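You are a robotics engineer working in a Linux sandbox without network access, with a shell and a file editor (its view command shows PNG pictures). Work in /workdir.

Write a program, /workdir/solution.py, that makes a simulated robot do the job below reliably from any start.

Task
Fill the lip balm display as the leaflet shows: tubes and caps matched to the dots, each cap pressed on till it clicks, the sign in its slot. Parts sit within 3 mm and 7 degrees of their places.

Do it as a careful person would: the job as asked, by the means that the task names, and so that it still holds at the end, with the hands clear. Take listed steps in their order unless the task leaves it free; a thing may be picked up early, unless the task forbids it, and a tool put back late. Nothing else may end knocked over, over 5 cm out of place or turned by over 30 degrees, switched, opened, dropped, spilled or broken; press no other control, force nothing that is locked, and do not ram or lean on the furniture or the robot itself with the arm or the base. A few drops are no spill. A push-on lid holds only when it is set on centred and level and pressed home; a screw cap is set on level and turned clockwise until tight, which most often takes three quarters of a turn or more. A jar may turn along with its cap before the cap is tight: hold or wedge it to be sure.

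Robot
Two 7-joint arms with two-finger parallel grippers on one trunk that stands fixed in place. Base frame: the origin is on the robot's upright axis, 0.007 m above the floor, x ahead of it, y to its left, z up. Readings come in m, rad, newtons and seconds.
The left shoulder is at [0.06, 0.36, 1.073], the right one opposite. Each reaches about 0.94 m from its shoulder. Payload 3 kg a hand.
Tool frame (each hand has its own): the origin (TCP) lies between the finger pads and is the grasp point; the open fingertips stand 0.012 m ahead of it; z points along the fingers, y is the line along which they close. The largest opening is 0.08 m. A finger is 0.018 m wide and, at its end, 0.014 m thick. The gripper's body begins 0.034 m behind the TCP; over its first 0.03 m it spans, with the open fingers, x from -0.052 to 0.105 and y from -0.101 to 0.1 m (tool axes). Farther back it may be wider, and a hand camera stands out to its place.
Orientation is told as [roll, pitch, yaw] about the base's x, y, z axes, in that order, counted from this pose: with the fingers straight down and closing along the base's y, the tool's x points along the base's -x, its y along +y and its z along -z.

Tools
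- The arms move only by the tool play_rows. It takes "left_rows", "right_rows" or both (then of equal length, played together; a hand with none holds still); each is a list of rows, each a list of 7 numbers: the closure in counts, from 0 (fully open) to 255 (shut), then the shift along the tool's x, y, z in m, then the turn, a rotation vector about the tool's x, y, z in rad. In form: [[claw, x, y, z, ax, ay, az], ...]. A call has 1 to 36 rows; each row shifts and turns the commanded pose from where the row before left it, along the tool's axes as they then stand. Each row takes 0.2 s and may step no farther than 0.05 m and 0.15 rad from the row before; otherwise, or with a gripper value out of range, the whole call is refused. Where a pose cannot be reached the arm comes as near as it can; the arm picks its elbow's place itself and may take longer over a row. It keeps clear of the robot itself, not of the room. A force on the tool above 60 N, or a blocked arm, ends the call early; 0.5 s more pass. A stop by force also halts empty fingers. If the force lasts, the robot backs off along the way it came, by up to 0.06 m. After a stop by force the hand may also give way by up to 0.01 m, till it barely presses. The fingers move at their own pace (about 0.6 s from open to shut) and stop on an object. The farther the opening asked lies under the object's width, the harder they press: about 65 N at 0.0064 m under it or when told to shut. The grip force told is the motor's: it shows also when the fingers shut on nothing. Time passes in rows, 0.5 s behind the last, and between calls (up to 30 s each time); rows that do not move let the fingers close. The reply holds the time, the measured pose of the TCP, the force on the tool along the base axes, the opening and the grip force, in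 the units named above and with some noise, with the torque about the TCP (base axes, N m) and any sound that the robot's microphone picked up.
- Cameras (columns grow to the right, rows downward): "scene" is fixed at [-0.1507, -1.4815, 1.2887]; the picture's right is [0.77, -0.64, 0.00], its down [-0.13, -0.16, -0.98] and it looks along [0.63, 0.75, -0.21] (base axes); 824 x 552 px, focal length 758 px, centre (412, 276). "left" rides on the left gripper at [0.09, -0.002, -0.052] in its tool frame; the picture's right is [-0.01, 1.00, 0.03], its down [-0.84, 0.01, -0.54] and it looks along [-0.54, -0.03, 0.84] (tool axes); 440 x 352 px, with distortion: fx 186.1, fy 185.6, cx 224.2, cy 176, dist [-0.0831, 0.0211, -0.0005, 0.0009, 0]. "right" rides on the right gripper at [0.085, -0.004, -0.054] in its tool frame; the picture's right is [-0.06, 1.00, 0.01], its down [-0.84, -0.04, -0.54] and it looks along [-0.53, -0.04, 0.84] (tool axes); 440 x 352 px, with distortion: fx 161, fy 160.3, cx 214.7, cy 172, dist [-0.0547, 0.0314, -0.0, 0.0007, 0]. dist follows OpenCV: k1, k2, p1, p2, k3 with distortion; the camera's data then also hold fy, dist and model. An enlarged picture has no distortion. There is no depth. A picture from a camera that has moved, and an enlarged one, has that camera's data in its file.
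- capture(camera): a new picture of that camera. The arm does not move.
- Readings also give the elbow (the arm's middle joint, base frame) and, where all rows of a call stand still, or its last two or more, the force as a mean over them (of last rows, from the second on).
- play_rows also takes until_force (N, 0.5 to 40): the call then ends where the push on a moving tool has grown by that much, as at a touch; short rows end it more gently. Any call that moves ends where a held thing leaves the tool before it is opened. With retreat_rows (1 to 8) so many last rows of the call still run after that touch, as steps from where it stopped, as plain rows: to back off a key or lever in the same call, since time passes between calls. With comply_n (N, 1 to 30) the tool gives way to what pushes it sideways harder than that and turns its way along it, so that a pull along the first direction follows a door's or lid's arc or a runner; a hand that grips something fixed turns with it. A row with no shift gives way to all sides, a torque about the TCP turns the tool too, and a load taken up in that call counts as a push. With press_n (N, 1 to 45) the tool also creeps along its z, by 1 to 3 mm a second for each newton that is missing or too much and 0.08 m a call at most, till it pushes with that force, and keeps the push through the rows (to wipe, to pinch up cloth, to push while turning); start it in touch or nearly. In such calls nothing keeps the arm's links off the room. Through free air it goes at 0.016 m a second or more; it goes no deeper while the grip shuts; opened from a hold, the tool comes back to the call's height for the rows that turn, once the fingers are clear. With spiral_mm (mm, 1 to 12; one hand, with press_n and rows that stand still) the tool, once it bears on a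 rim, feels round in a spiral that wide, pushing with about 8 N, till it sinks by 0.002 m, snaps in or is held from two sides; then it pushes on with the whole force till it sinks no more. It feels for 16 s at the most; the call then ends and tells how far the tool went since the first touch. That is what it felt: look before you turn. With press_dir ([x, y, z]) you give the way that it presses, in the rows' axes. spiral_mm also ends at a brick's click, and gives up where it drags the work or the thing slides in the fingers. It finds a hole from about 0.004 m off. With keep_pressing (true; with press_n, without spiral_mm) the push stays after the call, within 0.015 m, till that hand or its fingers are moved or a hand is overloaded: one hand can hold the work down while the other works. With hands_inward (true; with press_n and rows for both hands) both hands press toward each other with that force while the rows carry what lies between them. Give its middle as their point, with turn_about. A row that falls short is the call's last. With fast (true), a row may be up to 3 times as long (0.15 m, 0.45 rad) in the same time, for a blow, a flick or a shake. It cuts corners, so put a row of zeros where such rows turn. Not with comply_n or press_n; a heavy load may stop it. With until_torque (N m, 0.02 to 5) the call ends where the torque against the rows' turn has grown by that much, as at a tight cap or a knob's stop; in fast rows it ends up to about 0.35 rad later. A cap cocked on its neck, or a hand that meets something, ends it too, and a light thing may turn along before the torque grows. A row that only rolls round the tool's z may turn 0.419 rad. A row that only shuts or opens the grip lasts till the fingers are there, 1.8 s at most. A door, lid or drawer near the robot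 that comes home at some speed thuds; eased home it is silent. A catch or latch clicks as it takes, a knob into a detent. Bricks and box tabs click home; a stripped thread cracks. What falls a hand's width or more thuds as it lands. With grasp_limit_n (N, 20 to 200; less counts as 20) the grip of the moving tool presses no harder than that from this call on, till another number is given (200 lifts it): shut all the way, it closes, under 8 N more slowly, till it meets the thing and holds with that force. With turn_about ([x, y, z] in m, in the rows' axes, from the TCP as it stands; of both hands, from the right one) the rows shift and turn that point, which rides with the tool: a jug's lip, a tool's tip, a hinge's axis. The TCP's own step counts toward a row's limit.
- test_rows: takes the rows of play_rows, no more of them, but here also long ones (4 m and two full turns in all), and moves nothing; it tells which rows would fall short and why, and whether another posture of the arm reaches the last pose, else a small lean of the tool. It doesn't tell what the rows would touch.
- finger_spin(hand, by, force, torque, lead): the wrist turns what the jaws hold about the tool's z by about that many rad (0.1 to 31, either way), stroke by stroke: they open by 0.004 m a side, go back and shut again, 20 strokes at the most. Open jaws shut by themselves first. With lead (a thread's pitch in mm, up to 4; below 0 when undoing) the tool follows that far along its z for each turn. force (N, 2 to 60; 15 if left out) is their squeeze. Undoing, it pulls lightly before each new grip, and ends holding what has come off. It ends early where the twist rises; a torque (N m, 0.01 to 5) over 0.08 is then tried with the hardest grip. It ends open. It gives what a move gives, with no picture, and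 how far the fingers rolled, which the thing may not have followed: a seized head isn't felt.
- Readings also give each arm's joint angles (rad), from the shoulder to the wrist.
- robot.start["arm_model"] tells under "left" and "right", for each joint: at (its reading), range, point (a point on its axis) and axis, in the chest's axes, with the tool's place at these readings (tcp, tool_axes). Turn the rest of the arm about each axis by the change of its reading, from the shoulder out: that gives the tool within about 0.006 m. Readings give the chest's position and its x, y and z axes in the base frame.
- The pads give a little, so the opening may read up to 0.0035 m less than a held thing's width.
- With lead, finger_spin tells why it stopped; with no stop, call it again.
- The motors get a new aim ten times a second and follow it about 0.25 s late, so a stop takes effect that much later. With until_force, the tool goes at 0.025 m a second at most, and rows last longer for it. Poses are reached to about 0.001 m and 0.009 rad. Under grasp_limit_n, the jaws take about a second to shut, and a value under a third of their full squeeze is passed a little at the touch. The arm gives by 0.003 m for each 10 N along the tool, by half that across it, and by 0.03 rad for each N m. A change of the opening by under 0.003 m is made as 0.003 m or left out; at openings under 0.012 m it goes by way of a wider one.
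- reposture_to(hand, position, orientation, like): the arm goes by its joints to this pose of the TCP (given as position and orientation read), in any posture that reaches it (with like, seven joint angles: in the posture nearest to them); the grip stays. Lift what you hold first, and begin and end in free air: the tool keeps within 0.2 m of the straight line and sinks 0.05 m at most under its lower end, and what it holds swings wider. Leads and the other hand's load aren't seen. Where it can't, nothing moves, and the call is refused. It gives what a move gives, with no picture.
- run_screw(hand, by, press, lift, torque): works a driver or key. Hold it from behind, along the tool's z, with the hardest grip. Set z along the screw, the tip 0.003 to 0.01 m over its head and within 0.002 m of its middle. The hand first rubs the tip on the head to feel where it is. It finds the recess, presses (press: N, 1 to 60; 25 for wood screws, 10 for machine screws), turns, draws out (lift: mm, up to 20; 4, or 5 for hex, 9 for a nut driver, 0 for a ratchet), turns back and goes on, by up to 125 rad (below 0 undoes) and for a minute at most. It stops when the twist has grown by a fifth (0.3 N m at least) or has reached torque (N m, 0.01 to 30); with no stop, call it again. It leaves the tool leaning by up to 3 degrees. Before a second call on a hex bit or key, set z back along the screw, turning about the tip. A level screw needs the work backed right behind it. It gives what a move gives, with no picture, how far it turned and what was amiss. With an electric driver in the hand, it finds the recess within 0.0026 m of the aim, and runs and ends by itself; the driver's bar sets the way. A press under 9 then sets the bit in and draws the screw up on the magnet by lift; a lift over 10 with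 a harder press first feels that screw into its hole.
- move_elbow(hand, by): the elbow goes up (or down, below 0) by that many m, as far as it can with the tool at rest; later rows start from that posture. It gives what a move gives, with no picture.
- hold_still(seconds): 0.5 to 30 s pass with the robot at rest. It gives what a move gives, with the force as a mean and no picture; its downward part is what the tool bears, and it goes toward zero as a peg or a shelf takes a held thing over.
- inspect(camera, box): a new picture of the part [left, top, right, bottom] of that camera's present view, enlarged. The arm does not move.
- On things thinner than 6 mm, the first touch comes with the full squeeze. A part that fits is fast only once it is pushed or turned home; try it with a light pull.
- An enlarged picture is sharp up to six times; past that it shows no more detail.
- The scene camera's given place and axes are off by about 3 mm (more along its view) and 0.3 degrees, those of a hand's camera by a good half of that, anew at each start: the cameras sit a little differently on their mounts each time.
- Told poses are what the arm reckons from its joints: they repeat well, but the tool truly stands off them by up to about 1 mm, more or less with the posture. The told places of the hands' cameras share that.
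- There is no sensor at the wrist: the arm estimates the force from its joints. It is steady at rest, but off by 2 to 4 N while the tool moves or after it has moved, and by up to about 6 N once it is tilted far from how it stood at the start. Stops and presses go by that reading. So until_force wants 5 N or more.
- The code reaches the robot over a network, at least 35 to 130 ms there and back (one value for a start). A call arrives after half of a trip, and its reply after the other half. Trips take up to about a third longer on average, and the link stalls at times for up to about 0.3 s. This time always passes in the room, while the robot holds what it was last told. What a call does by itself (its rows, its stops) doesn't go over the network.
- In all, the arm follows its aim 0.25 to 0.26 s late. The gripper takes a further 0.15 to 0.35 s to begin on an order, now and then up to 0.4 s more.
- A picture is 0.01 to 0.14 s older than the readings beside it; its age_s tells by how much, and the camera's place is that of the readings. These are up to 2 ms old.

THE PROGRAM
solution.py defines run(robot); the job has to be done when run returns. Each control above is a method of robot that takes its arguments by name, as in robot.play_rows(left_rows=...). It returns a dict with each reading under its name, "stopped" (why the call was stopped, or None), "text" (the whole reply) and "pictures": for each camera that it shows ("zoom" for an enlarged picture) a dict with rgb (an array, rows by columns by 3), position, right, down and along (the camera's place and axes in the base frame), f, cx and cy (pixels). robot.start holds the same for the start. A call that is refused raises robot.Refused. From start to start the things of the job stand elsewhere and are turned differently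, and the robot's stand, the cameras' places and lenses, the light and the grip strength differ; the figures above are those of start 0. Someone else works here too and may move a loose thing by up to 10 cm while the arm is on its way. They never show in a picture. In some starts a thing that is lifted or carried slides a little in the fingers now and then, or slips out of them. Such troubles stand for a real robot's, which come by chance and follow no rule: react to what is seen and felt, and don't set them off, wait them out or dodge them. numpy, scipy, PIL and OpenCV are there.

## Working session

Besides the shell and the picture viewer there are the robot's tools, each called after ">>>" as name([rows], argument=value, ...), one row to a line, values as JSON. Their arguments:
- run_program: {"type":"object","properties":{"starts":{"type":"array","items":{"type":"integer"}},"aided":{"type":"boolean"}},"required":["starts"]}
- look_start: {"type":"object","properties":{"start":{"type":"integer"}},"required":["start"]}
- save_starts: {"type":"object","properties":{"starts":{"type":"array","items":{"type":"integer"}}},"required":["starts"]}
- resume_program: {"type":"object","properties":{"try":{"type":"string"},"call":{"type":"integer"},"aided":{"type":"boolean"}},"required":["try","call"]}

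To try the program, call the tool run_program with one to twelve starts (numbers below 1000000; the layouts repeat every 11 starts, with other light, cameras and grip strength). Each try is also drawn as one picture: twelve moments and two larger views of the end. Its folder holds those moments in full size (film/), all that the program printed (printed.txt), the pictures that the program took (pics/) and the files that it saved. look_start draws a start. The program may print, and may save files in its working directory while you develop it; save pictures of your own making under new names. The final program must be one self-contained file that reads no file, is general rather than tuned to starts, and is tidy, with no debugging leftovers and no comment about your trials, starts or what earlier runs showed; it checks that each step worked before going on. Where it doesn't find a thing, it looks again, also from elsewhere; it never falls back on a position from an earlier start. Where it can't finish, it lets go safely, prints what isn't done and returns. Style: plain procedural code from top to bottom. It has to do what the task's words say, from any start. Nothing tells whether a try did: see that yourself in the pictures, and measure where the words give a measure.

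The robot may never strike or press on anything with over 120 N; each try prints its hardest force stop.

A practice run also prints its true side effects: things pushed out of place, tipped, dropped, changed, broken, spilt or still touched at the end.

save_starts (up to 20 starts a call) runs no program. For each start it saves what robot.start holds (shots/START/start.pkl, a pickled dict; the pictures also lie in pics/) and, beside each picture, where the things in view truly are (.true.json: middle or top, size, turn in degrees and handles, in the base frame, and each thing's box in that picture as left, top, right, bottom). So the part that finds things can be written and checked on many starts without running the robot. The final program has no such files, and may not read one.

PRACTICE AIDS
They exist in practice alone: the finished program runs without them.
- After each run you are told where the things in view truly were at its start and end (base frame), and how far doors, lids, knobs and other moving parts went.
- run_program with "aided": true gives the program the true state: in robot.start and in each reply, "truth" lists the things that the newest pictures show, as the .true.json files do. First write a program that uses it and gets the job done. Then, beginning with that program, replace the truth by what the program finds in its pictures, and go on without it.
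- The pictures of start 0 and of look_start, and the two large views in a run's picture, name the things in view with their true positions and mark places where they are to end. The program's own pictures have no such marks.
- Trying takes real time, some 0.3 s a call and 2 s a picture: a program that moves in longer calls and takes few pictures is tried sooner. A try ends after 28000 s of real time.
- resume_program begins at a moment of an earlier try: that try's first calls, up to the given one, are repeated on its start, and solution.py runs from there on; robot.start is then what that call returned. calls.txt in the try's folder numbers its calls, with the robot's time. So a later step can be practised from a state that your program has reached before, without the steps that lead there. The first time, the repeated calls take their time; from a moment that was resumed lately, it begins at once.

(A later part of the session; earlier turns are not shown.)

```bash
cd /workdir && cat src/p5_find.py
```

```text
# ---------------------------------------------------------------- finding things

def guess_stand(view):
    """Find the pattern of the seven dots.  Returns the stand's pose and its apparent scale, or None."""
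    spots = {colour: size(np.subtract(hole, (DOT_AHEAD, 0, 0))) for colour, hole in HOLES.items()}
    wanted = {colour: complex(*spot[:2]) for colour, spot in spots.items()}
    seen = {}
    for colour, spot in spots.items():
        seen[colour] = []
        for blob in blobs(view, colour, 4):
            point = on_level(view, blob.mean(axis=0), world["mat"] + spot[2])
            if 0.1 < len(blob) / (np.pi * (size(DOT_RADIUS) * pixels_per_metre(view, point)) ** 2) < 2.5:
                seen[colour].append(complex(*point[:2]))
    best, best_score = None, 3.0
    for one, two in combinations(HOLES, 2):
        for a, b in product(seen[one], seen[two]):
            factor = (b - a) / (wanted[two] - wanted[one])
            origin = a - factor * wanted[one]
            if 0.8 < abs(factor) < 1.25:
                misses = [min([abs(point - origin - factor * wanted[colour]) for point in seen[colour]], default=1)
                          for colour in HOLES]
                score = np.sum(np.exp(-(np.array(misses) / 0.005) ** 2))
                if score > best_score:
                    pose = np.array([origin.real, origin.imag, world["mat"]]), yawed(np.angle(factor))
                    best, best_score = (pose, abs(factor)), score
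    return best


def measure_kit(views):
    """Measure the mat's height and the kit's scale from the stand as both cameras see it."""
    guesses = [(view, guess_stand(view)) for view in views]
    guesses = [(view, *guess) for view, guess in guesses if guess]
    if len({view["arm"]["name"] for view, _, _ in guesses}) < 2:
        return False
    sights = [unit(placed(pose, (0, 0, 40)) - view["eye"]) for view, pose, _ in guesses]
    across = [np.eye(3) - np.outer(sight, sight) for sight in sights]
    middle = np.linalg.solve(sum(across), sum(each @ view["eye"] for each, (view, _, _) in zip(across, guesses)))
    view, pose, factor = guesses[0]
    scale = world["scale"] * factor * (view["eye"][2] - middle[2]) / (view["eye"] - placed(pose, (0, 0, 40)))[2]
    pose = middle - 40 * MM * scale * UP, pose[1]

    def outline(numbers, seen_by):
        offset = numbers[5:] * seen_by["arm"]["side"]
        axes = yawed(numbers[3]) @ pose[1] * (1 + numbers[4]) * scale / world["scale"]
        return stand_outline((pose[0] + numbers[:3] + offset, axes))

    spread = [0.005] * 3 + [0.05, 0.03] + [1.2 * MM] * 3
    numbers, share, _ = fit_outline([view for view, _, _ in guesses], outline, spread, 0.004, hidden_test(STAND))
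    if share < 0.6:
        return False
    world["stand"] = pose[0] + numbers[:3], yawed(numbers[3]) @ pose[1]
    world["mat"], world["scale"] = world["stand"][0][2], scale * (1 + numbers[4])
    return True


def follow_stand(views):
    """Measure the stand's pose anew, wherever it now is.  Returns how far it has gone, or None if it isn't seen."""
    before = world["stand"]
    last = np.r_[before[0][:2], world["mat"]], before[1]
    nearby = [shifted(last, (x * MM, y * MM, 0)) for y, x in product((0, -7, 7), (0, 7, -7, 14, 21))]
    for guess in chain(nearby[:1], (guess[0] for guess in map(guess_stand, views) if guess), nearby[1:]):
        world["stand"] = guess
        pose, share = fit_pose(views, STAND, guess, (0.004, 0.004, MM), (0, 0, 0.04), 0.004)
        if share > 0.6:
            world["stand"] = pose
            return np.abs(placed(pose, bounds_of(STAND)) - placed(before, bounds_of(STAND))).max()
    world["stand"] = before
    return None


def colour_scores(views, thing, feet, axes, hidden=None):
    """For each guess at a round part: how much of its colour lies inside and around it, and how much is in sight."""
    radius, length = size(RADIUS[thing[0]]), size(COLOURED_LENGTH[thing[0]])
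    inner = [(u, v, 0) for u in (-0.65, 0, 0.65) for v in (-0.8, -0.4, 0, 0.4, 0.8)]
    outer = [(u, v, 0) for u in (-1.45, 1.45) for v in (-0.6, 0, 0.6)]
    outer += [(u, v, v) for u in (-0.5, 0, 0.5) for v in (-1, 1)]
    u, v, beyond = np.array(inner + outer).T
    inside, outside, in_sight = np.zeros((3, len(feet)))
    for view in views if len(feet) else ():
        centres = feet + axes * length / 2
        sight = unit(centres - view["eye"])
        sideways = unit(np.cross(axes, sight))
        end_on = np.abs(np.sum(axes * sight, axis=1, keepdims=True))
        extent = length / 2 * np.sqrt(1 - end_on ** 2) + radius * end_on * np.sqrt(np.maximum(1 - u ** 2, 0))
        points = (centres[:, None] + (radius * u)[:, None] * sideways[:, None]
                  + (v * extent + 0.45 * radius * beyond)[..., None] * np.cross(sight, sideways)[:, None])
        pixels = project(view, points)
        match = sample(np.float32(colour_mask(view, thing[1])), pixels)
        shown = in_picture(view, pixels)
        if hidden and shown.any():
            shown[shown] = ~hidden(view, (points - radius * sight[:, None])[shown])
        weight = shown[:, :len(inner)].mean(axis=1)
        inside += (match * shown)[:, :len(inner)].mean(axis=1)
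        outside += (match * shown)[:, len(inner):].mean(axis=1) * weight
        in_sight += weight
    return inside / (in_sight + 0.15), outside / (in_sight + 0.15), in_sight


def sightings(views, thing):
    """The middles of the patches that have a part's colour and about its size, as (view, pixel)."""
    found = []
    for view in views:
        for blob in blobs(view, thing[1]):
            point = on_level(view, blob.mean(axis=0), world["mat"] + 0.02)
            if 0.3 < len(blob) / (size(RADIUS[thing[0]]) * pixels_per_metre(view, point)) ** 2 < 40:
                found.append((view, blob.mean(axis=0)))
    return found


def with_room(thing, guesses):
    """Those guesses that are within reach and do not put the part inside another one."""
    middles = guesses[:, :3] + guesses[:, 3:] * size(COLOURED_LENGTH[thing[0]]) / 2
    room = np.linalg.norm(middles[:, None] - solids(thing)[0][:, :3], axis=2).min(axis=1, initial=1.0)
    within = np.all((middles[:, :2] > WORK_AREA[0]) & (middles[:, :2] < WORK_AREA[1]), axis=1)
    return guesses[within & (room > 1.5 * size(RADIUS[thing[0]]))]


def resting_guesses(thing, seen):
    """Where a part could stand or lie on something level, or sit in the display: rows of (foot, axis)."""
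    radius, length = size(RADIUS[thing[0]]), size(COLOURED_LENGTH[thing[0]])
    level_axes = np.array([direction(90 * DEG, heading) for heading in np.arange(0, 180, 15) * DEG])
    guesses = [np.zeros((0, 6))]
    for (view, pixel), level in product(seen, world["mat"] + size([0] + [high[2] for _, high in STAND_BLOCKS[:2]])):
        middles = np.array([on_level(view, pixel, level + share * length) for share in np.linspace(0.1, 0.9, 9)])
        feet = np.c_[middles[:, :2], np.full(len(middles), level)]
        guesses.append(np.c_[feet, np.tile(UP, (len(feet), 1))][np.abs(support_height(feet) - level) < MM])
        middle = on_level(view, pixel, level + radius)
        if abs(support_height(middle[None])[0] - level) < MM:
            guesses.append(np.c_[middle - level_axes * length / 2, level_axes])
    seats = [np.r_[seat_of((thing[0], colour))[0], UP] for colour in HOLES
             if (("tube", colour) in world["done"]) == (thing[0] == "cap") and (thing[0], colour) not in world["done"]]
    return np.vstack([with_room(thing, np.concatenate(guesses)), *seats])


def leaning_guesses(thing, seen):
    """Guesses in all directions about the points where most lines of sight to the part's colour cross."""
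    half = size(COLOURED_LENGTH[thing[0]]) / 2
    points = np.array([on_level(*each, world["mat"] + height) for each in seen for height in np.arange(0, 0.11, 0.003)])
    points = with_room(thing, np.c_[points, np.zeros_like(points)])[:, :3]
    misses = [np.cross(points - view["eye"], unit(rays(view, pixel))) for view, pixel in seen]
    votes = np.exp(-np.sum(np.square(misses), axis=2) / 0.005 ** 2).sum(axis=0)
    axes = np.array([direction(slant, heading) for slant in np.arange(0, 91, 15) * DEG
                     for heading in np.linspace(0, 2 * np.pi, int(24 * np.sin(slant)) + 1, endpoint=False)])
    guesses = [np.zeros((0, 6))]
    while len(guesses) < 10 and votes.any():
        middle = points[votes.argmax()]
        votes[np.linalg.norm(points - middle, axis=1) < 0.012] = 0
        guesses += [np.c_[middle - axes * half * share, axes] for share in (0.8, 1.0, 1.2)]
    return np.concatenate(guesses)


def fit_resting(views, thing, pose, search, height_known=True):
    """Refine the pose of a thing that is at rest."""
    shift = search, search, MM if height_known else search
    if thing == SIGN:
        return fit_pose(views, SIGN, pose, shift, (0.004, 0.1, 0.08), search, (0, 0, SIGN_HEIGHT))
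    turning, steepness = 0.0, abs(pose[1][2, 2])
    if steepness < 0.999:
        pose, turning = (pose[0], axes_along(pose[1][:, 2])), (0.15, 0.01 if height_known and steepness < 0.03 else 0.15, 0)
    return fit_pose(views, thing, pose, shift, turning, search, (0, 0, LENGTH[thing[0]] / 2))


def end_for_end(thing, pose):
    """A part turned over, so that its coloured body stays where it is."""
    return turned_about(pose, placed(pose, (0, 0, COLOURED_LENGTH[thing[0]] / 2)), np.pi * pose[1][:, 0])


def mouth_evidence(views, cap, pose):
    """Above zero if a cap's mouth, which is darker than its rim, is at the end where the pose has it."""
    circle = np.array([direction(90 * DEG, angle) for angle in np.arange(0, 360, 15) * DEG])
    hidden, evidence = hidden_test(cap), 0.0
    for view in views:
        facing = unit(view["eye"] - middle_of(cap, pose)) @ pose[1][:, 2]
        rings = placed(pose, np.multiply.outer((7.0, 4.5, 3.0, 1.5), circle) + CAP_LENGTH * UP * (facing > 0))
        pixels = project(view, rings)
        if abs(facing) > 0.25 and in_picture(view, pixels).all() and not hidden(view, rings[0]).any():
            values = sample(view["hsv"], pixels)[..., 2]
            brightness = np.percentile(values[1:], 15) / max(np.median(values[0]), 1)
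            evidence += facing * abs(facing) * np.clip(brightness - 0.78, -0.15, 0.15)
    return evidence


def best_guess(views, thing, guesses, last_seen, height_known):
    """Fit the likeliest guesses at a part.  Returns the best one's rating, pose and share of outline found."""
    inside, around, _ = colour_scores(views, thing, guesses[:, :3], guesses[:, 3:])
    guesses = guesses[np.argsort(around - inside - 0.2 * (guesses[:, 5] == 1))[:80]]
    bonus = 0.12 * (guesses[:, 5] == 1)
    if last_seen:
        guesses, bonus = np.vstack([guesses, np.r_[last_seen[0], last_seen[1][:, 2]]]), np.r_[bonus, 0.2]
    inside, around, in_sight = colour_scores(views, thing, guesses[:, :3], guesses[:, 3:], hidden_test(thing))
    scores = inside - around + bonus - 0.15 * np.clip(2 - in_sight, 0, 2)
    found, tried = [(0.0, None, 0.0)], []
    for i in np.argsort(-scores):
        if scores[i] < max(0.3, scores.max() - 0.12) or len(tried) == 3:
            break
        if all(np.linalg.norm(guesses[i, :3] - each) > 0.006 for each in tried):
            tried.append(guesses[i, :3])
            starts = [(guesses[i, :3], rotation_between(UP, guesses[i, 3:]))]
            if thing[0] == "tube" and not (height_known and is_upright(starts[0])):
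                starts.append(end_for_end(thing, starts[0]))
            for start in starts:
                pose, share = fit_resting(views, thing, start, 0.004, height_known)
                if lowest(thing, pose) > world["mat"] - 0.011:
                    found.append((share + scores[i], pose, share))
    return max(found, key=lambda each: each[0])


def polish_tube(views, tube, pose):
    """Fit a tube again from around a pose, since its long sides hold a fit even where its ends are off."""
    if is_upright(pose):
        starts = [shifted(pose, (x, y, 0)) for x, y in product((0, -0.007, 0.007), repeat=2)]
    else:
        starts = [shifted(each, along * pose[1][:, 2])
                  for each in (pose, end_for_end(tube, pose)) for along in (0, -0.005, 0.005)]
    pose, share = max((fit_resting(views, tube, start, 0.004) for start in starts), key=lambda each: each[1])
    if not is_upright(pose):
        for start in (pose, end_for_end(tube, pose)):
            free = fit_resting(views, tube, fit_resting(views, tube, start, 0.004, False)[0], 0.003, False)
            if free[1] > share + 0.06:
                pose, share = free
    return pose, share


def find_part(views, thing, last_seen):
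    """The likeliest pose of a part, and the share of its outline that was found there."""
    seen = sightings(views, thing)
    rating, pose, share = best_guess(views, thing, resting_guesses(thing, seen), last_seen, True)
    if seen and (share < 0.65 or not is_upright(pose)):
        leaning = best_guess(views, thing, leaning_guesses(thing, seen), None, False)
        if leaning[0] > rating and leaning[2] > share + 0.08:
            _, pose, share = leaning
        if pose and thing[0] == "tube":
            pose, share = polish_tube(views, thing, pose)
    if pose and thing[0] == "cap" and mouth_evidence(views, thing, pose) < 0:
        pose = end_for_end(thing, pose)
    return pose, share


def fit_in_slot(views):
    """Fit the sign in its slot, where it may lean either way or sit too high."""
    seat, pivot = seat_of(SIGN), (0, 0, SLOT_DEPTH / 2)
    views, fits = [view for view in views if shows_face(view, seat)], [(None, 0.0)]
    for lean, lift in product((0, -4, 4), (0, 0.009)):
        start = shifted(turned_about(seat, placed(seat, pivot), lean * DEG * seat[1][:, 1]), lift * UP)
        if presence(views, SIGN, start) != 0:
            fits.append(fit_pose(views, SIGN, start, (0, 0.002, 0.008), (0.05, 0.05, 0.005), 0.008, pivot))
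    return max(fits, key=lambda each: each[1])


def find_sign(views):
    """Find the sign in its slot, or where it stands on the mat, by the long green stripe at its top."""
    found = [fit_in_slot(views)]
    for view in views:
        for blob in blobs(view, "stripe", 15):
            points = on_level(view, blob, world["mat"] + size(SIGN_HEIGHT - SIGN_STRIPE / 2))
            along = np.linalg.svd(points - points.mean(axis=0), full_matrices=False)[2][0]
            along *= np.sign(along[1])
            spread = (points - points.mean(axis=0)) @ along
            if not 0.9 < np.ptp(spread) / size(SIGN_HALF_LENGTH) < 2.4:
                continue
            for offset in (spread.min() + size(SIGN_HALF_LENGTH), spread.max() - size(SIGN_HALF_LENGTH)):
                foot = np.r_[(points.mean(axis=0) + offset * along)[:2], world["mat"]]
                found.append(fit_resting(views, SIGN, (foot, yawed(np.arctan2(-along[0], along[1]))), 0.005))
    return max((each for each in found if each[1] > 0.45), key=lambda each: each[1], default=(None, 0.0))


def presence(views, thing, pose):
    """How clearly a thing's colour shows where it should be, or None if that place is out of sight."""
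    if thing[0] == "tube":
        # Seen from its end, a tube hides behind its white neck.
        views = [view for view in views if unit(view["eye"] - pose[0]) @ pose[1][:, 2] < 0.92]
    if thing != SIGN:
        inside, _, in_sight = colour_scores(views, thing, pose[0][None], pose[1][None, :, 2], hidden_test(thing))
        return inside[0] if in_sight[0] > 0.6 else None
    stripe = placed(pose, np.linspace((0, -66, 85), (0, 66, 85), 20))
    matches = []
    for view in views:
        if not shows_face(view, pose) or size(SIGN_STRIPE) * pixels_per_metre(view, stripe[10]) < 5:
            continue
        pixels = project(view, stripe)
        nearby = cv2.dilate(colour_map(view, "stripe"), np.ones((7, 7), np.uint8))
        matches.extend(sample(nearby, pixels[None])[0][in_picture(view, pixels) & ~hidden_test(SIGN)(view, stripe)])
    return np.mean(matches) if len(matches) > 12 else None


def review(views, near):
    """Check that the loose things in sight are still there, and refine those near a point."""
    for thing, pose in list(world["loose"].items()):
        score = presence(views, thing, pose)
        if score is None or score > 0.12 and np.linalg.norm(pose[0] - near) > 0.15:
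            continue
        refined, share = fit_resting(views, thing, pose, 0.003)
        if share > 0.6:
            world["loose"][thing] = refined
        elif score <= 0.12 and world["missed"].count(thing) < 2:
            world["missed"].append(thing)
            raise RuntimeError(f"the {named(thing)} is no longer where it was")


def fit_pads(view, start):
    """How far, along the camera's axes, the hand's pads are seen from their places, and the share that fits."""
    def outline(numbers, _):
        return pad_outline(shifted(view["tool"], view["axes"] @ (start + numbers)), view["arm"]["width"])

    numbers, share, _ = fit_outline([view], outline, (MM, MM, 3 * MM), 0.006,
                                    lambda _, points: np.zeros(len(points), bool))
    return start + numbers, share


def calibrate_camera(robot, arm):
    """Correct the camera's given place by where it sees the hand's own pads."""
    arm["claw"], fits = 0, []
    for x, y in ((0.55, 0.17), (0.58, 0.22), (0.52, 0.20)):
        travel(robot, arm, (np.array([x, arm["side"] * y, 0.95]), tool_axes(0, -30 * DEG)))
        view = look(robot, arm, np.concatenate([stroke[0] for stroke in pad_outline(arm["at"], arm["width"])]))
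        fits += [fit_pads(view, np.multiply(start, MM)) for start in product((0, -2, 2), (0,), (0, -4, 4))]
        shift, share = max(fits, key=lambda each: each[1])
        if share > 0.7:
            arm["camera_shift"] = -arm["camera_axes"] @ shift
            return


def overview(robot, arm, place, band):
    """Three pictures side by side of a band of the work top."""
    if not arm["held"]:
        arm["claw"] = 0
    travel(robot, arm, (np.multiply(place, (1, arm["side"], 1)), tool_axes(0)))
    views = []
    for aside in (0.0, -0.22, 0.22):
        y = arm["at"][0][1] + aside
        frame = np.array([(band[0], y, 0), (band[1], y, 0.09), (band[1], y - 0.13, 0.03), (band[1], y + 0.13, 0.03)])
        views.append(look(robot, arm, frame + world["mat"] * UP, 0.005))
        if world["stand"] is None and aside == 0:
            balance_white(views[0])
    return views


def is_in_place(thing, pose):
    """Whether a thing at this pose is in its place in the display.  The sign may lean, a cap may want pressing."""
    off = middle_of(thing, pose) - middle_of(thing, seat_of(thing))
    aside, above = np.multiply({"tube": (2.8, 2.5), "cap": (2.8, 5), "sign": (6, 2.5)}[thing[0]], MM)
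    return np.linalg.norm(off[:2]) < aside and abs(off[2]) < above and angle_between(pose[1][:, 2], UP) < 7 * DEG


def find_things(views, last_seen):
    """Find each thing that is neither in its place nor in a hand.  Returns the least sure one's share."""
    for thing in list(world["done"]):
        score = presence(views, thing, seat_of(thing))
        if score is not None and score < 0.12:
            world["done"].discard(thing)
            world["clicked"].discard(thing)
    world["loose"], shares = {}, {}
    wanted = [SIGN] + [(kind, colour) for kind in ("tube", "cap") for colour in HOLES]
    wanted = [thing for thing in wanted if thing not in known_poses()]
    # The second round knows what hides what.
    for thing in wanted + wanted:
        world["loose"].pop(thing, None)
        pose, shares[thing] = find_sign(views) if thing == SIGN else find_part(views, thing, last_seen.get(thing))
        if shares[thing] > 0.38:
            world["loose"][thing] = pose
    return min(shares.values(), default=1.0)


def find_clutter(views):
    """The points just over the mat, near the low parts, at which all views show the wood of some holder."""
    points = np.array(list(product(*map(np.arange, *WORK_AREA, (0.003, 0.003)), [world["mat"] + 0.007])))
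    near = np.zeros(len(points), bool)
    for thing, pose in world["loose"].items():
        if thing[0] == "cap" or not is_upright(pose):
            near |= np.linalg.norm((points - middle_of(thing, pose))[:, :2], axis=1) < size(LENGTH[thing[0]] / 2 + 28)
    points, hidden, (beads, boxes) = points[near], hidden_test(), solids()
    points = points[np.all(np.linalg.norm(points[:, None] - beads[:, :3], axis=2) > beads[:, 3] + 0.004, axis=1)]
    for pose, *box in boxes:
        points = points[gaps_to(np.array([box]), (points - pose[0]) @ pose[1]) > 0.004]
    shown, tinted = np.zeros((2, len(points)))
    for view in views if len(points) else ():
        pixels = project(view, points)
        in_sight = in_picture(view, pixels) & ~hidden(view, points)
        hue, saturation, _ = sample(view["hsv"], pixels[None])[0].T
        shown += in_sight
        tinted += in_sight & (saturation > 0.17) & (np.abs(hue - 35) < 25)
    return points[(tinted >= 2) & (tinted > 0.8 * shown)]


def survey(robot):
    """Find the stand and all the loose things, looking from more places while one is missing or in doubt."""
    views, last_seen = [], world["loose"]
    world["views"] = views
    for number, lookout in enumerate(LOOKOUTS):
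        for arm in innermost_first():
            views += overview(robot, arm, *lookout)
        if number == 0 or world["stand"] is None and not measure_kit(views):
            continue
        if follow_stand(views) is not None and find_things(views, last_seen) > 0.57:
            break
    if world["stand"] is None:
        raise RuntimeError("the stand was not found")
    for thing, pose in list(world["loose"].items()):
        if is_in_place(thing, pose):
            del world["loose"][thing]
            world["done"].add(thing)
    things = {**world["loose"], STAND: world["stand"]}
    world["far"] = max(world["far"], *(placed(pose, bounds_of(thing))[:, 0].max() for thing, pose in things.items()))
    world["clutter"], world["surveyed"] = np.vstack([find_clutter(views), *world["bumps"]]), True
```

```bash
cd /workdir && cat src/p6_plan.py src/p8_sign.py
```

```text
# ---------------------------------------------------------------- choosing grasps
# A pose's cost grows as the arm nears the end of its reach or the hand comes close to something.

def clearance(arm, pose, width, spots):
    """The hand's least distance from the spots, the mat and the leaflet that leans behind the kit."""
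    boxes = boxes_with_camera(arm, width)
    over_mat = pose[0][2] - world["mat"] + lowest_corner(boxes[len(FINGER_BOXES) * 2:], pose[1][2])
    leaflet, facing = np.array([world["far"] + 0.035, 0, world["mat"]]), unit(np.array([-1, 0, 0.4]))
    before_leaflet = (pose[0] - leaflet) @ facing + lowest_corner(boxes, facing @ pose[1])
    if min(over_mat, before_leaflet) < 0:
        return 0.0
    local = (spots[:, :3] - pose[0]) @ pose[1]
    close = (local[:, 2] < -0.02) | np.all(np.abs(local) < (0.032, width / 2 + 0.047, 0.032), axis=1)
    return min(over_mat, before_leaflet, np.min(gaps_to(boxes, local[close]) - spots[close, 3], initial=1.0))


def clutter_cost(pose, width):
    """How much of the low clutter on the mat lies where the fingers would be."""
    local = (world["clutter"] - pose[0]) @ pose[1]
    local = local[np.all(np.abs(local) < (0.014, width / 2 + 0.03, 0.016), axis=1)]
    return np.sum(np.clip(1 - gaps_to(hand_boxes(width), local) / 0.003, 0, 1))


def pose_cost(arm, pose, width, spots):
    reach = max(stretch(arm, pose[0] + lift * UP, pose[1][:, 2]) for lift in (0, 0.035))
    if reach > REACH or pose[1][2, 2] > -0.35:
        return np.inf
    wrist = abs(wrist_turn(arm, pose)[1])
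    gap = clearance(arm, pose, width, spots) if wrist < 148 * DEG else 0.0
    if gap < 1.5 * MM:
        return np.inf
    strain = (max(reach - 0.685, 0) / 0.018) ** 2 + (wrist / (150 * DEG)) ** 4
    return strain + (max(0.011 - gap, 0) / 0.0035) ** 2 + clutter_cost(pose, width)


def grasp_at(nominal_mm, axes):
    """A thing's pose in the tool frame when the pads' middle is on this point of it, with the tool at these axes."""
    return in_frame((size(nominal_mm) - PAD_MIDDLE * MM * axes[:, 2], axes), (np.zeros(3), np.eye(3)))


def is_by_ends(in_hand):
    return abs(in_hand[1][1, 2]) > 0.7


def span_of(thing, in_hand):
    """How far a thing holds the pads apart."""
    return size(LENGTH[thing[0]] if is_by_ends(in_hand) else 2 * RADIUS[thing[0]])


def best_holding(arm, part, pose, in_hand, width, spots):
    """The cheapest way round a part's axis to hold it at this pose: (cost, the tool's pose).

    At a part that isn't upright the hand may stay a little higher, to keep the fingertips off the ground.
    """
    support, floor = support_height(middle_of(part, pose)[None])[0], lowest(part, pose)
    if support > world["mat"]:
        floor = max(floor, support)
    axes, fingers = axes_along(pose[1][:, 2]), hand_boxes(width)[:len(FINGER_BOXES) * 2]
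    best = np.inf, None
    for spin in np.arange(0, 360, 10) * DEG:
        tool = tool_holding((pose[0], axes @ yawed(spin)), in_hand)
        lift = max(floor + 2 * MM - tool[0][2] - lowest_corner(fingers, tool[1][2]), 0)
        if lift < (2.5 if is_upright(pose) else 7.5) * MM:
            tool = shifted(tool, lift * UP)
            cost = pose_cost(arm, tool, width, spots) + (lift / 0.005) ** 2
            best = min(best, (cost, tool), key=lambda each: each[0])
    return best


def best_goal(arm, part, in_hand, goals, spots, bound=np.inf):
    """Of goals given as (cost, pose), the cheapest one for a part that is held so: (cost, pose, the tool's pose)."""
    best = np.inf, None, None
    for cost, goal in goals:
        if cost < min(best[0], bound):
            holding, tool = best_holding(arm, part, goal, in_hand, span_of(part, in_hand) + RELEASE_SPARE, spots)
            if tool:
                cost += holding + (angle_between(tool[1][:, 2], -UP) / (25 * DEG)) ** 2
                best = min(best, (cost, goal, tool), key=lambda each: each[0])
    return best


def part_grasps(part, upright):
    """The ways to hold a part as (own cost, its pose in the hand).  A fallen one may also be taken by its ends."""
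    heights = (GRASP_HEIGHTS if upright else FALLEN_HEIGHTS)[part[0]]
    tilts = sorted(range(-65, 60, 5) if upright else range(-175, 180, 10), key=abs)
    grasps = [(0.5 * rank + 3 * abs(aside), grasp_at((aside, 0, height), tool_axes(0, tilt * DEG)))
              for aside in (0, -4.5, 4.5) for tilt in tilts for rank, height in enumerate(heights)]
    if not upright:
        grasps += [(2 + abs(aside), grasp_at((aside, 0, LENGTH[part[0]] / 2), turn([way * 90 * DEG, 0, 0])))
                   for aside in (0, -3, 3, -5.5, 5.5) for way in (-1, 1)]
    palm = BODY_BOXES[0][1][2] * MM
    return [grasp for grasp in grasps if placed(grasp[1], bounds_of(part))[:, 2].min() > palm + 4 * MM]


def around_goal(part, goal):
    """The obstacles at a goal.  They don't include the tube that a cap goes on."""
    return obstacles(goal[0], part, ("tube", part[1]) if is_in_place(part, goal) else None)


def plan_part(part, goals):
    """The best grasp that serves both for picking a part up and for one of the goals: (cost, arm, pose)."""
    pose = world["loose"][part]
    here, there = obstacles(pose[0], part), around_goal(part, goals[0][1])
    best = np.inf, None, None
    for (cost, in_hand), arm in product(part_grasps(part, is_upright(pose)), arms.values()):
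        tilt = angle_between(in_hand[1][:, 2], -UP)
        least = min(own + ((tilt - angle_between(goal[1][:, 2], UP)) / (25 * DEG)) ** 2 for own, goal in goals)
        if cost + least < best[0]:
            picking, tool = best_holding(arm, part, pose, in_hand, span_of(part, in_hand) + PICK_SPARE, here)
            cost += picking
            if cost + least < best[0]:
                cost += best_goal(arm, part, in_frame(tool, pose), goals, there, best[0] - cost)[0]
                best = min(best, (cost, arm, tool), key=lambda each: each[0])
    return best


def plan_press(cap):
    """The best pose for shut fingertips on top of a cap: (cost, arm, pose)."""
    seat = seat_of(cap)
    spots = obstacles(seat[0], cap, ("tube", cap[1]))
    best = np.inf, None, None
    for tilt, arm in product(sorted(range(-30, 35, 5), key=abs), arms.values()):
        cost = (tilt / 10) ** 2 + 4 * (np.linalg.norm(arm["at"][0] - seat[0]) > 0.1)
        if cost < best[0]:
            axes = tool_axes(0, tilt * DEG)
            touching = np.array([6.0 * np.sign(tilt), 0, 12.2]) * MM
            in_hand = in_frame((size(CAP_LENGTH) * UP - axes @ touching, axes), (np.zeros(3), np.eye(3)))
            pressing, tool = best_holding(arm, cap, seat, in_hand, 0.0, spots)
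            best = min(best, (cost + pressing, arm, tool), key=lambda each: each[0])
    return best


def slot_entry(lean, depth, dip=0.0, inset=0.0):
    """The sign's pose when it leans toward the robot and reaches this far (m) into the slot.

    dip turns it so that one corner leads (the left one above zero), inset keeps that corner off the slot's end.
    """
    leaning = world["stand"][1] @ turn([0, -lean, 0])
    axes, end = leaning @ turn([-dip, 0, 0]), np.sign(dip) * SIGN_HALF_LENGTH
    corner = placed(world["stand"], (SLOT_X, end, SLOT_TOP)) - leaning @ (0, np.sign(dip) * inset, depth)
    return corner - size(end) * axes[:, 1], axes


def depth_at(lean):
    """How far a leaning sign goes into the slot before it would jam."""
    return size(min(3 + 1.2 / np.tan(lean + 0.001), SLOT_DEPTH))


def best_lean(arm, in_hand, spots):
    """The least costly lean at which this arm can bring the held sign into the slot: (cost, lean)."""
    options = []
    for degrees in (0, 3, 8, 12):
        tool = tool_holding(slot_entry(degrees * DEG, depth_at(degrees * DEG)), in_hand)
        options.append((pose_cost(arm, tool, SIGN_OPENING, spots) + degrees / 3 + 8 * (degrees > 3), degrees * DEG))
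    return min(options)


def sign_pinches(arm):
    """The pinches on the sign's top edge as (own cost, cost at the slot, the sign's pose in the hand)."""
    spots, pinches = obstacles(seat_of(SIGN)[0], SIGN), []
    for tilt, along, side in product(range(-50, 60, 10), (0, -25, 25, -50, 50), (-90, 90)):
        in_hand = grasp_at((0, along, PINCH_HEIGHT), tool_axes(side * DEG, tilt * DEG))
        sees_end = abs((arm["camera_place"] - in_hand[0]) @ in_hand[1][:, 1]) > size(SIGN_HALF_LENGTH + 15)
        cost = (tilt / 30) ** 2 + (along / 60) ** 2 + 1.5 * (not sees_end)
        pinches.append((cost, best_lean(arm, in_hand, spots)[0], in_hand))
    return sorted(pinches, key=lambda pinch: pinch[0])


def least_slot_cost():
    return min(cost + at_slot for arm in arms.values() for cost, at_slot, _ in sign_pinches(arm))


def top_edge(pose):
    return box_spots(pose, *size([(0, -SIGN_HALF_LENGTH, SIGN_HEIGHT), (0, SIGN_HALF_LENGTH, SIGN_HEIGHT)]), 0.005)


def tipped_sign(pose, lean):
    """The sign turned about the pinch so that it leans toward the robot.

    The pinch stays straight over the foot, since a sign that is pulled over would jam in its holder.
    """
    axes = yawed(yaw_of(pose[1]))
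    upright = middle_of(SIGN, pose) - size(SIGN_HEIGHT / 2) * UP, axes
    return turned_about(upright, placed(upright, (0, 0, PINCH_HEIGHT)), -lean * axes[:, 1])


def plan_sign():
    """The best pinch for picking the sign up: (cost, arm, pose, the sign's pose in the hand).

    The hand may lean for more reach.  If the pinch does not serve at the slot, it leaves room for the other hand.
    """
    pose = world["loose"][SIGN]
    spots, passing_on = obstacles(pose[0], SIGN), least_slot_cost() + HANDOVER_COST
    best = np.inf, None, None, None
    for arm in arms.values():
        for own, at_slot, in_hand in sign_pinches(arm):
            outward = arm["side"] * ((0, 0, -0.06) - in_hand[0]) @ in_hand[1][:, 1]
            later = min(at_slot, passing_on + (max(0.06 - outward, 0) / 0.02) ** 2)
            for lean in sorted(range(-10, 26, 2), key=abs):
                cost = own + later + (lean / 6) ** 2
                if cost < best[0]:
                    tipped = tipped_sign(pose, lean * DEG)
                    tool = tool_holding(tipped, in_hand)
                    cost += pose_cost(arm, tool, SIGN_PICK_OPENING, np.concatenate([spots, top_edge(tipped)]))
                    best = min(best, (cost, arm, tool, in_hand), key=lambda each: each[0])
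    return best


def plan_take_over(giver):
    """The best pinch for the other hand on the held sign: (cost, the sign's pose in that hand)."""
    taker, pose = other_arm(giver), held_pose(giver)
    hand = [box_spots(giver["at"], *box, 0.012, 0.012) for box in boxes_with_camera(giver, SIGN_OPENING)]
    spots = np.concatenate(hand + [top_edge(pose)])
    best = np.inf, None
    for own, at_slot, in_hand in sign_pinches(taker):
        cost, tool = own + min(at_slot, 40), tool_holding(pose, in_hand)
        if cost < best[0]:
            cost += max(pose_cost(taker, each, SIGN_OPENING, spots) for each in (tool, drawn_back(tool, 0.05)))
            best = min(best, (cost, in_hand), key=lambda each: each[0])
    return best


def is_bare_mat(views, point):
    """Whether a patch around the point is plain and pale in the views that show it."""
    patch = point + np.array(list(product(np.linspace(-0.02, 0.02, 11), np.linspace(-0.02, 0.02, 11), [0])))
    hidden, verdicts = hidden_test(), []
    for view in views:
        pixels = project(view, patch)
        shown = in_picture(view, pixels) & ~hidden(view, patch)
        if shown.mean() > 0.7:
            _, saturation, value = sample(view["hsv"], pixels[None])[0][shown].T
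            verdicts.append(saturation.max() < 0.2 and value.min() > 0.65 * np.median(value))
    return bool(verdicts) and all(verdicts)


def free_place(part):
    """A point on bare mat with room around it, as near as can be to where both arms reach with ease."""
    spots = obstacles(np.array([0.7, 0.0]), part)
    options = []
    for x, y in product(np.arange(0.62, 0.78, 0.015), np.arange(-0.14, 0.15, 0.02)):
        room = np.linalg.norm(spots[:, :2] - (x, y), axis=1).min(initial=1.0)
        options.append((np.hypot(x - 0.68, y) + 5 * max(0.06 - room, 0), x, y, room))
    for _, x, y, room in sorted(options):
        point = np.array([x, y, world["mat"]])
        if room > 0.03 and is_bare_mat(world["views"], point):
            return point
    raise RuntimeError("there is no free place on the mat")


def mat_goals(part):
    """The poses in which a part can be left at a free place as (cost, pose), the upright one first.

    If it has to lie, its top should point toward the robot, since the hand leans that way to stand it up.
    """
    place = free_place(part)
    goals = [(3, (place, np.eye(3)))]
    for slant, heading in product((90, 110, 180), np.arange(0, 360, 30) * DEG):
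        axis = direction(slant * DEG, heading)
        pose = place - size(LENGTH[part[0]] / 2) * axis, axes_along(axis)
        cost = 12 + (slant - 90) / 5 + 3 * (1 + np.cos(heading)) ** 2
        goals.append((cost, shifted(pose, (world["mat"] - lowest(part, pose)) * UP)))
    return sorted(goals, key=lambda goal: goal[0])


# ---------------------------------------------------------------- putting in the sign

def pick_sign(robot):
    """Pinch the sign and draw it straight up.  If it binds in its holder, ease it to and fro."""
    cost, arm, grasp, in_hand = plan_sign()
    if cost == np.inf:
        raise RuntimeError("no grasp was found for the sign")
    approach(robot, arm, SIGN, grasp, SIGN_PICK_OPENING)
    grip(robot, arm, SIGN, in_hand)
    pinch, backward = arm["aim"], world["loose"].pop(SIGN)[1][:, 0]
    for ease in (0, 0.003, -0.003, 0.006):
        start = shifted(pinch, ease * backward)
        play(robot, arm, [start, shifted(start, 0.018 * UP)], 0.004, still=2)
        if arm["width"] < 3.2 * MM and arm["at"][0][2] > pinch[0][2] + 0.014:
            return
    play(robot, arm, [pinch], 0.004)
    let_go(robot, arm, SIGN_PICK_OPENING)
    raise RuntimeError("the sign sticks in its holder")


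def watch(robot, watcher, point):
    """Put the free hand's camera in front of the sign that has its lower edge at this point."""
    place = point + (-0.255, watcher["side"] * 0.11, 0.135)
    watcher["claw"] = 0
    travel(robot, watcher, (place, tool_axes(np.arctan2(*(point - place)[1::-1]), 0.25)))


def view_of_sign(robot, arm, pose):
    """A picture of the sign and the stand.  Its camera is shifted to agree with the stand's known pose."""
    view = look_at(robot, arm, [(STAND, world["stand"]), (SIGN, pose)], 0.008)
    seen, share = fit_pose([view], STAND, world["stand"], 0.003, (0, 0, 0.01), 0.004)
    if share < 0.5:
        raise RuntimeError("the stand is not seen")
    view["eye"] = view["eye"] + seat_of(SIGN)[0] - placed(seen, (SLOT_X, 0, SLOT_TOP - SLOT_DEPTH))
    return view


def measure_sign_in_hand(arm, view):
    """Find from the front how the sign sits between the pads, which may have let it slide or turn."""
    before, hidden = held_pose(arm), hidden_test(SIGN)
    x, y, z = before[1].T

    def adjusted(pose, numbers):
        return shifted(turned_about(pose, arm["at"][0], numbers[2] * x), numbers[0] * y + numbers[1] * z)

    results = []
    for swing, slide in product((0, -10, 10, -20, 20, -32, 32), (0, -8, -16, 6)):
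        start = adjusted(before, (0, slide * MM, swing * DEG))
        numbers, share, _ = fit_outline([view], lambda n, _: sign_outline(adjusted(start, n), view, True),
                                        (0.006, 0.005, 0.1), 0.01, hidden)
        results.append((share, adjusted(start, numbers)))
        if share > 0.7:
            break
    share, pose = max(results, key=lambda each: each[0])
    if share < 0.4:
        raise RuntimeError("the sign is not seen in the hand")
    arm["in_hand"] = in_frame(arm["at"], pose)


def near_end(arm):
    """Which of the held sign's ends is on the side of the hand's camera: 1 for the left one, -1 for the right one."""
    return np.sign(arm["in_hand"][1][0, 1])


def measure_near_end(arm, view):
    """Correct the sign's place across its face by the end that the holding hand sees edge on."""
    before, end = held_pose(arm), near_end(arm) * SIGN_HALF_LENGTH
    x = before[1][:, 0]

    def outline(numbers, _):
        return [line(*placed(shifted(before, (numbers[0] + face * numbers[1]) * x), [(face, end, 1), (face, end, 6)]),
                     face * x, "light", 10) for face in (-1.2, 1.2)]

    if abs((view["eye"] - before[0]) @ before[1][:, 1]) > size(SIGN_HALF_LENGTH + 8):
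        numbers, share, count = fit_outline([view], outline, (1.5 * MM, 0.2 * MM), 0.003, hidden_test(SIGN))
        if share > 0.7 and count > 12:
            arm["in_hand"] = in_frame(arm["at"], shifted(before, numbers[0] * x))


def corner_depths(robot, arm):
    """Look how deep in the slot the held sign's two lower corners are."""
    measure_sign_in_hand(arm, view_of_sign(robot, other_arm(arm), held_pose(arm)))
    ends = placed(held_pose(arm), [(0, -SIGN_HALF_LENGTH, 0), (0, SIGN_HALF_LENGTH, 0)])
    return slot_entry(0, 0)[0][2] - ends[:, 2]


def hand_over(robot, giver):
    """Pass the sign to the other hand in free air."""
    taker = other_arm(giver)
    park(robot, taker)
    travel(robot, giver, tool_holding((np.array([0.69, 0, world["mat"]]), np.eye(3)), giver["in_hand"]))
    watch(robot, taker, held_pose(giver)[0])
    measure_sign_in_hand(giver, look_at(robot, taker, [(SIGN, held_pose(giver))], 0.025))
    park(robot, taker)
    _, in_hand = plan_take_over(giver)
    if in_hand is None:
        raise RuntimeError("there is no room for the other hand on the sign")
    grasp = tool_holding(held_pose(giver), in_hand)
    taker["claw"] = claw_for(SIGN_OPENING)
    travel(robot, taker, drawn_back(grasp, 0.05))
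    play(robot, taker, [grasp], 0.004, until_force=8)
    if np.linalg.norm(taker["at"][0] - grasp[0]) > 4 * MM:
        raise RuntimeError("the other hand did not reach the sign")
    grip(robot, taker, SIGN, in_hand)
    let_go(robot, giver, SIGN_OPENING)
    move(robot, giver, [drawn_back(giver["aim"], 0.05)], 0.01)
    park(robot, giver)


def carry_sign(robot, arm):
    """Bring the held sign over its slot, with the other hand watching.  Returns the lean that the reach calls for."""
    park(robot, other_arm(arm))
    for _ in range(3):
        cost, lean = best_lean(arm, arm["in_hand"], obstacles(seat_of(SIGN)[0], SIGN))
        if cost == np.inf:
            break
        travel(robot, arm, tool_holding(slot_entry(lean, 0), arm["in_hand"]))
        if check_stand(look_at(robot, arm, [(STAND, world["stand"])], 0.04)):
            move(robot, arm, [tool_holding(slot_entry(lean, -0.03), arm["in_hand"])], 0.02)
            watch(robot, other_arm(arm), seat_of(SIGN)[0])
            corner_depths(robot, arm)
            return lean
    raise RuntimeError("the slot is out of reach")


def enter_slot(robot, arm, lean, aside):
    """Put one corner into the slot, bring it to the slot's end, then level the sign and lower it.

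    Returns whether it went in; if not, it is lifted clear again.
    """
    dip, depth = near_end(arm) * 4 * DEG, depth_at(lean)
    move(robot, arm, [tool_holding(slot_entry(lean, -0.008, dip, 0.003), arm["in_hand"])], 0.01)
    view = look_at(robot, arm, [(STAND, world["stand"])])
    if not check_stand(view):
        raise RuntimeError("the stand has moved")
    corner_depths(robot, arm)
    measure_near_end(arm, view)
    start = shifted(slot_entry(lean, -0.003, dip, 0.003), aside * world["stand"][1][:, 0])
    move(robot, arm, [tool_holding(shifted(start, 0.002 * UP), arm["in_hand"])])
    corner = (0, near_end(arm) * SIGN_HALF_LENGTH, 0)
    play(robot, arm, [shifted(arm["aim"], placed(start, corner) - placed(held_pose(arm), corner))], still=2)
    as_aimed = in_frame(arm["aim"], slot_entry(lean, -0.003, dip, 0.003))

    def go(*entries, **options):
        play(robot, arm, [tool_holding(slot_entry(lean, *entry), as_aimed) for entry in entries], 0.004, **options)

    go((0.005, dip, 0.003), until_force=6)
    depths = corner_depths(robot, arm)
    if depths.max() > 2.5 * MM:
        go((0.005, dip, -0.8 * MM), (0.006, dip / 2, -0.8 * MM))
        go((min(depth, 0.009),), (depth + 0.003 * (lean < 4 * DEG),), until_force=7)
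        depths = corner_depths(robot, arm)
        if depths.min() > 0.5 * depth and depths.max() > depth - 4 * MM:
            return True
    move(robot, arm, [shifted(arm["aim"], (max(depths.max(), 0) + 0.008) * start[1][:, 2])], 0.01)
    return False


def insert_sign(robot, arm):
    """Stand the held sign in its slot and let go."""
    lean = carry_sign(robot, arm)
    if not any(enter_slot(robot, arm, lean, aside * MM) for aside in (0, 0, -1.3, 1.3, -2.6, 2.6)):
        raise RuntimeError("the sign would not go into its slot")
    world["loose"][SIGN] = held_pose(arm)
    let_go(robot, arm, SIGN_OPENING)
    move(robot, arm, [shifted(arm["aim"], 0.035 * slot_entry(lean, 0)[1][:, 2])], 0.01)


def confirm_sign(robot, watcher):
    """Look whether the sign stands right in its slot.  If not it stays a loose thing, to be taken again."""
    pose, share = fit_in_slot([view_of_sign(robot, watcher, world["loose"][SIGN])])
    if share < 0.45:
        raise RuntimeError("the sign is not seen in its slot")
    world["loose"][SIGN] = pose
    if is_in_place(SIGN, pose):
        del world["loose"][SIGN]
        world["done"].add(SIGN)


def stand_sign_down(robot, arm):
    """Lower the held sign onto a free place of the mat and let go."""
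    tool = tool_holding((free_place(SIGN), np.eye(3)), arm["in_hand"])
    travel(robot, arm, tool)
    lower_till_touch(robot, arm, arm["aim"][0][2] - tool[0][2] + 0.005, 6)
    let_go(robot, arm, SIGN_OPENING)
    rise(robot, arm, 0.035)
```

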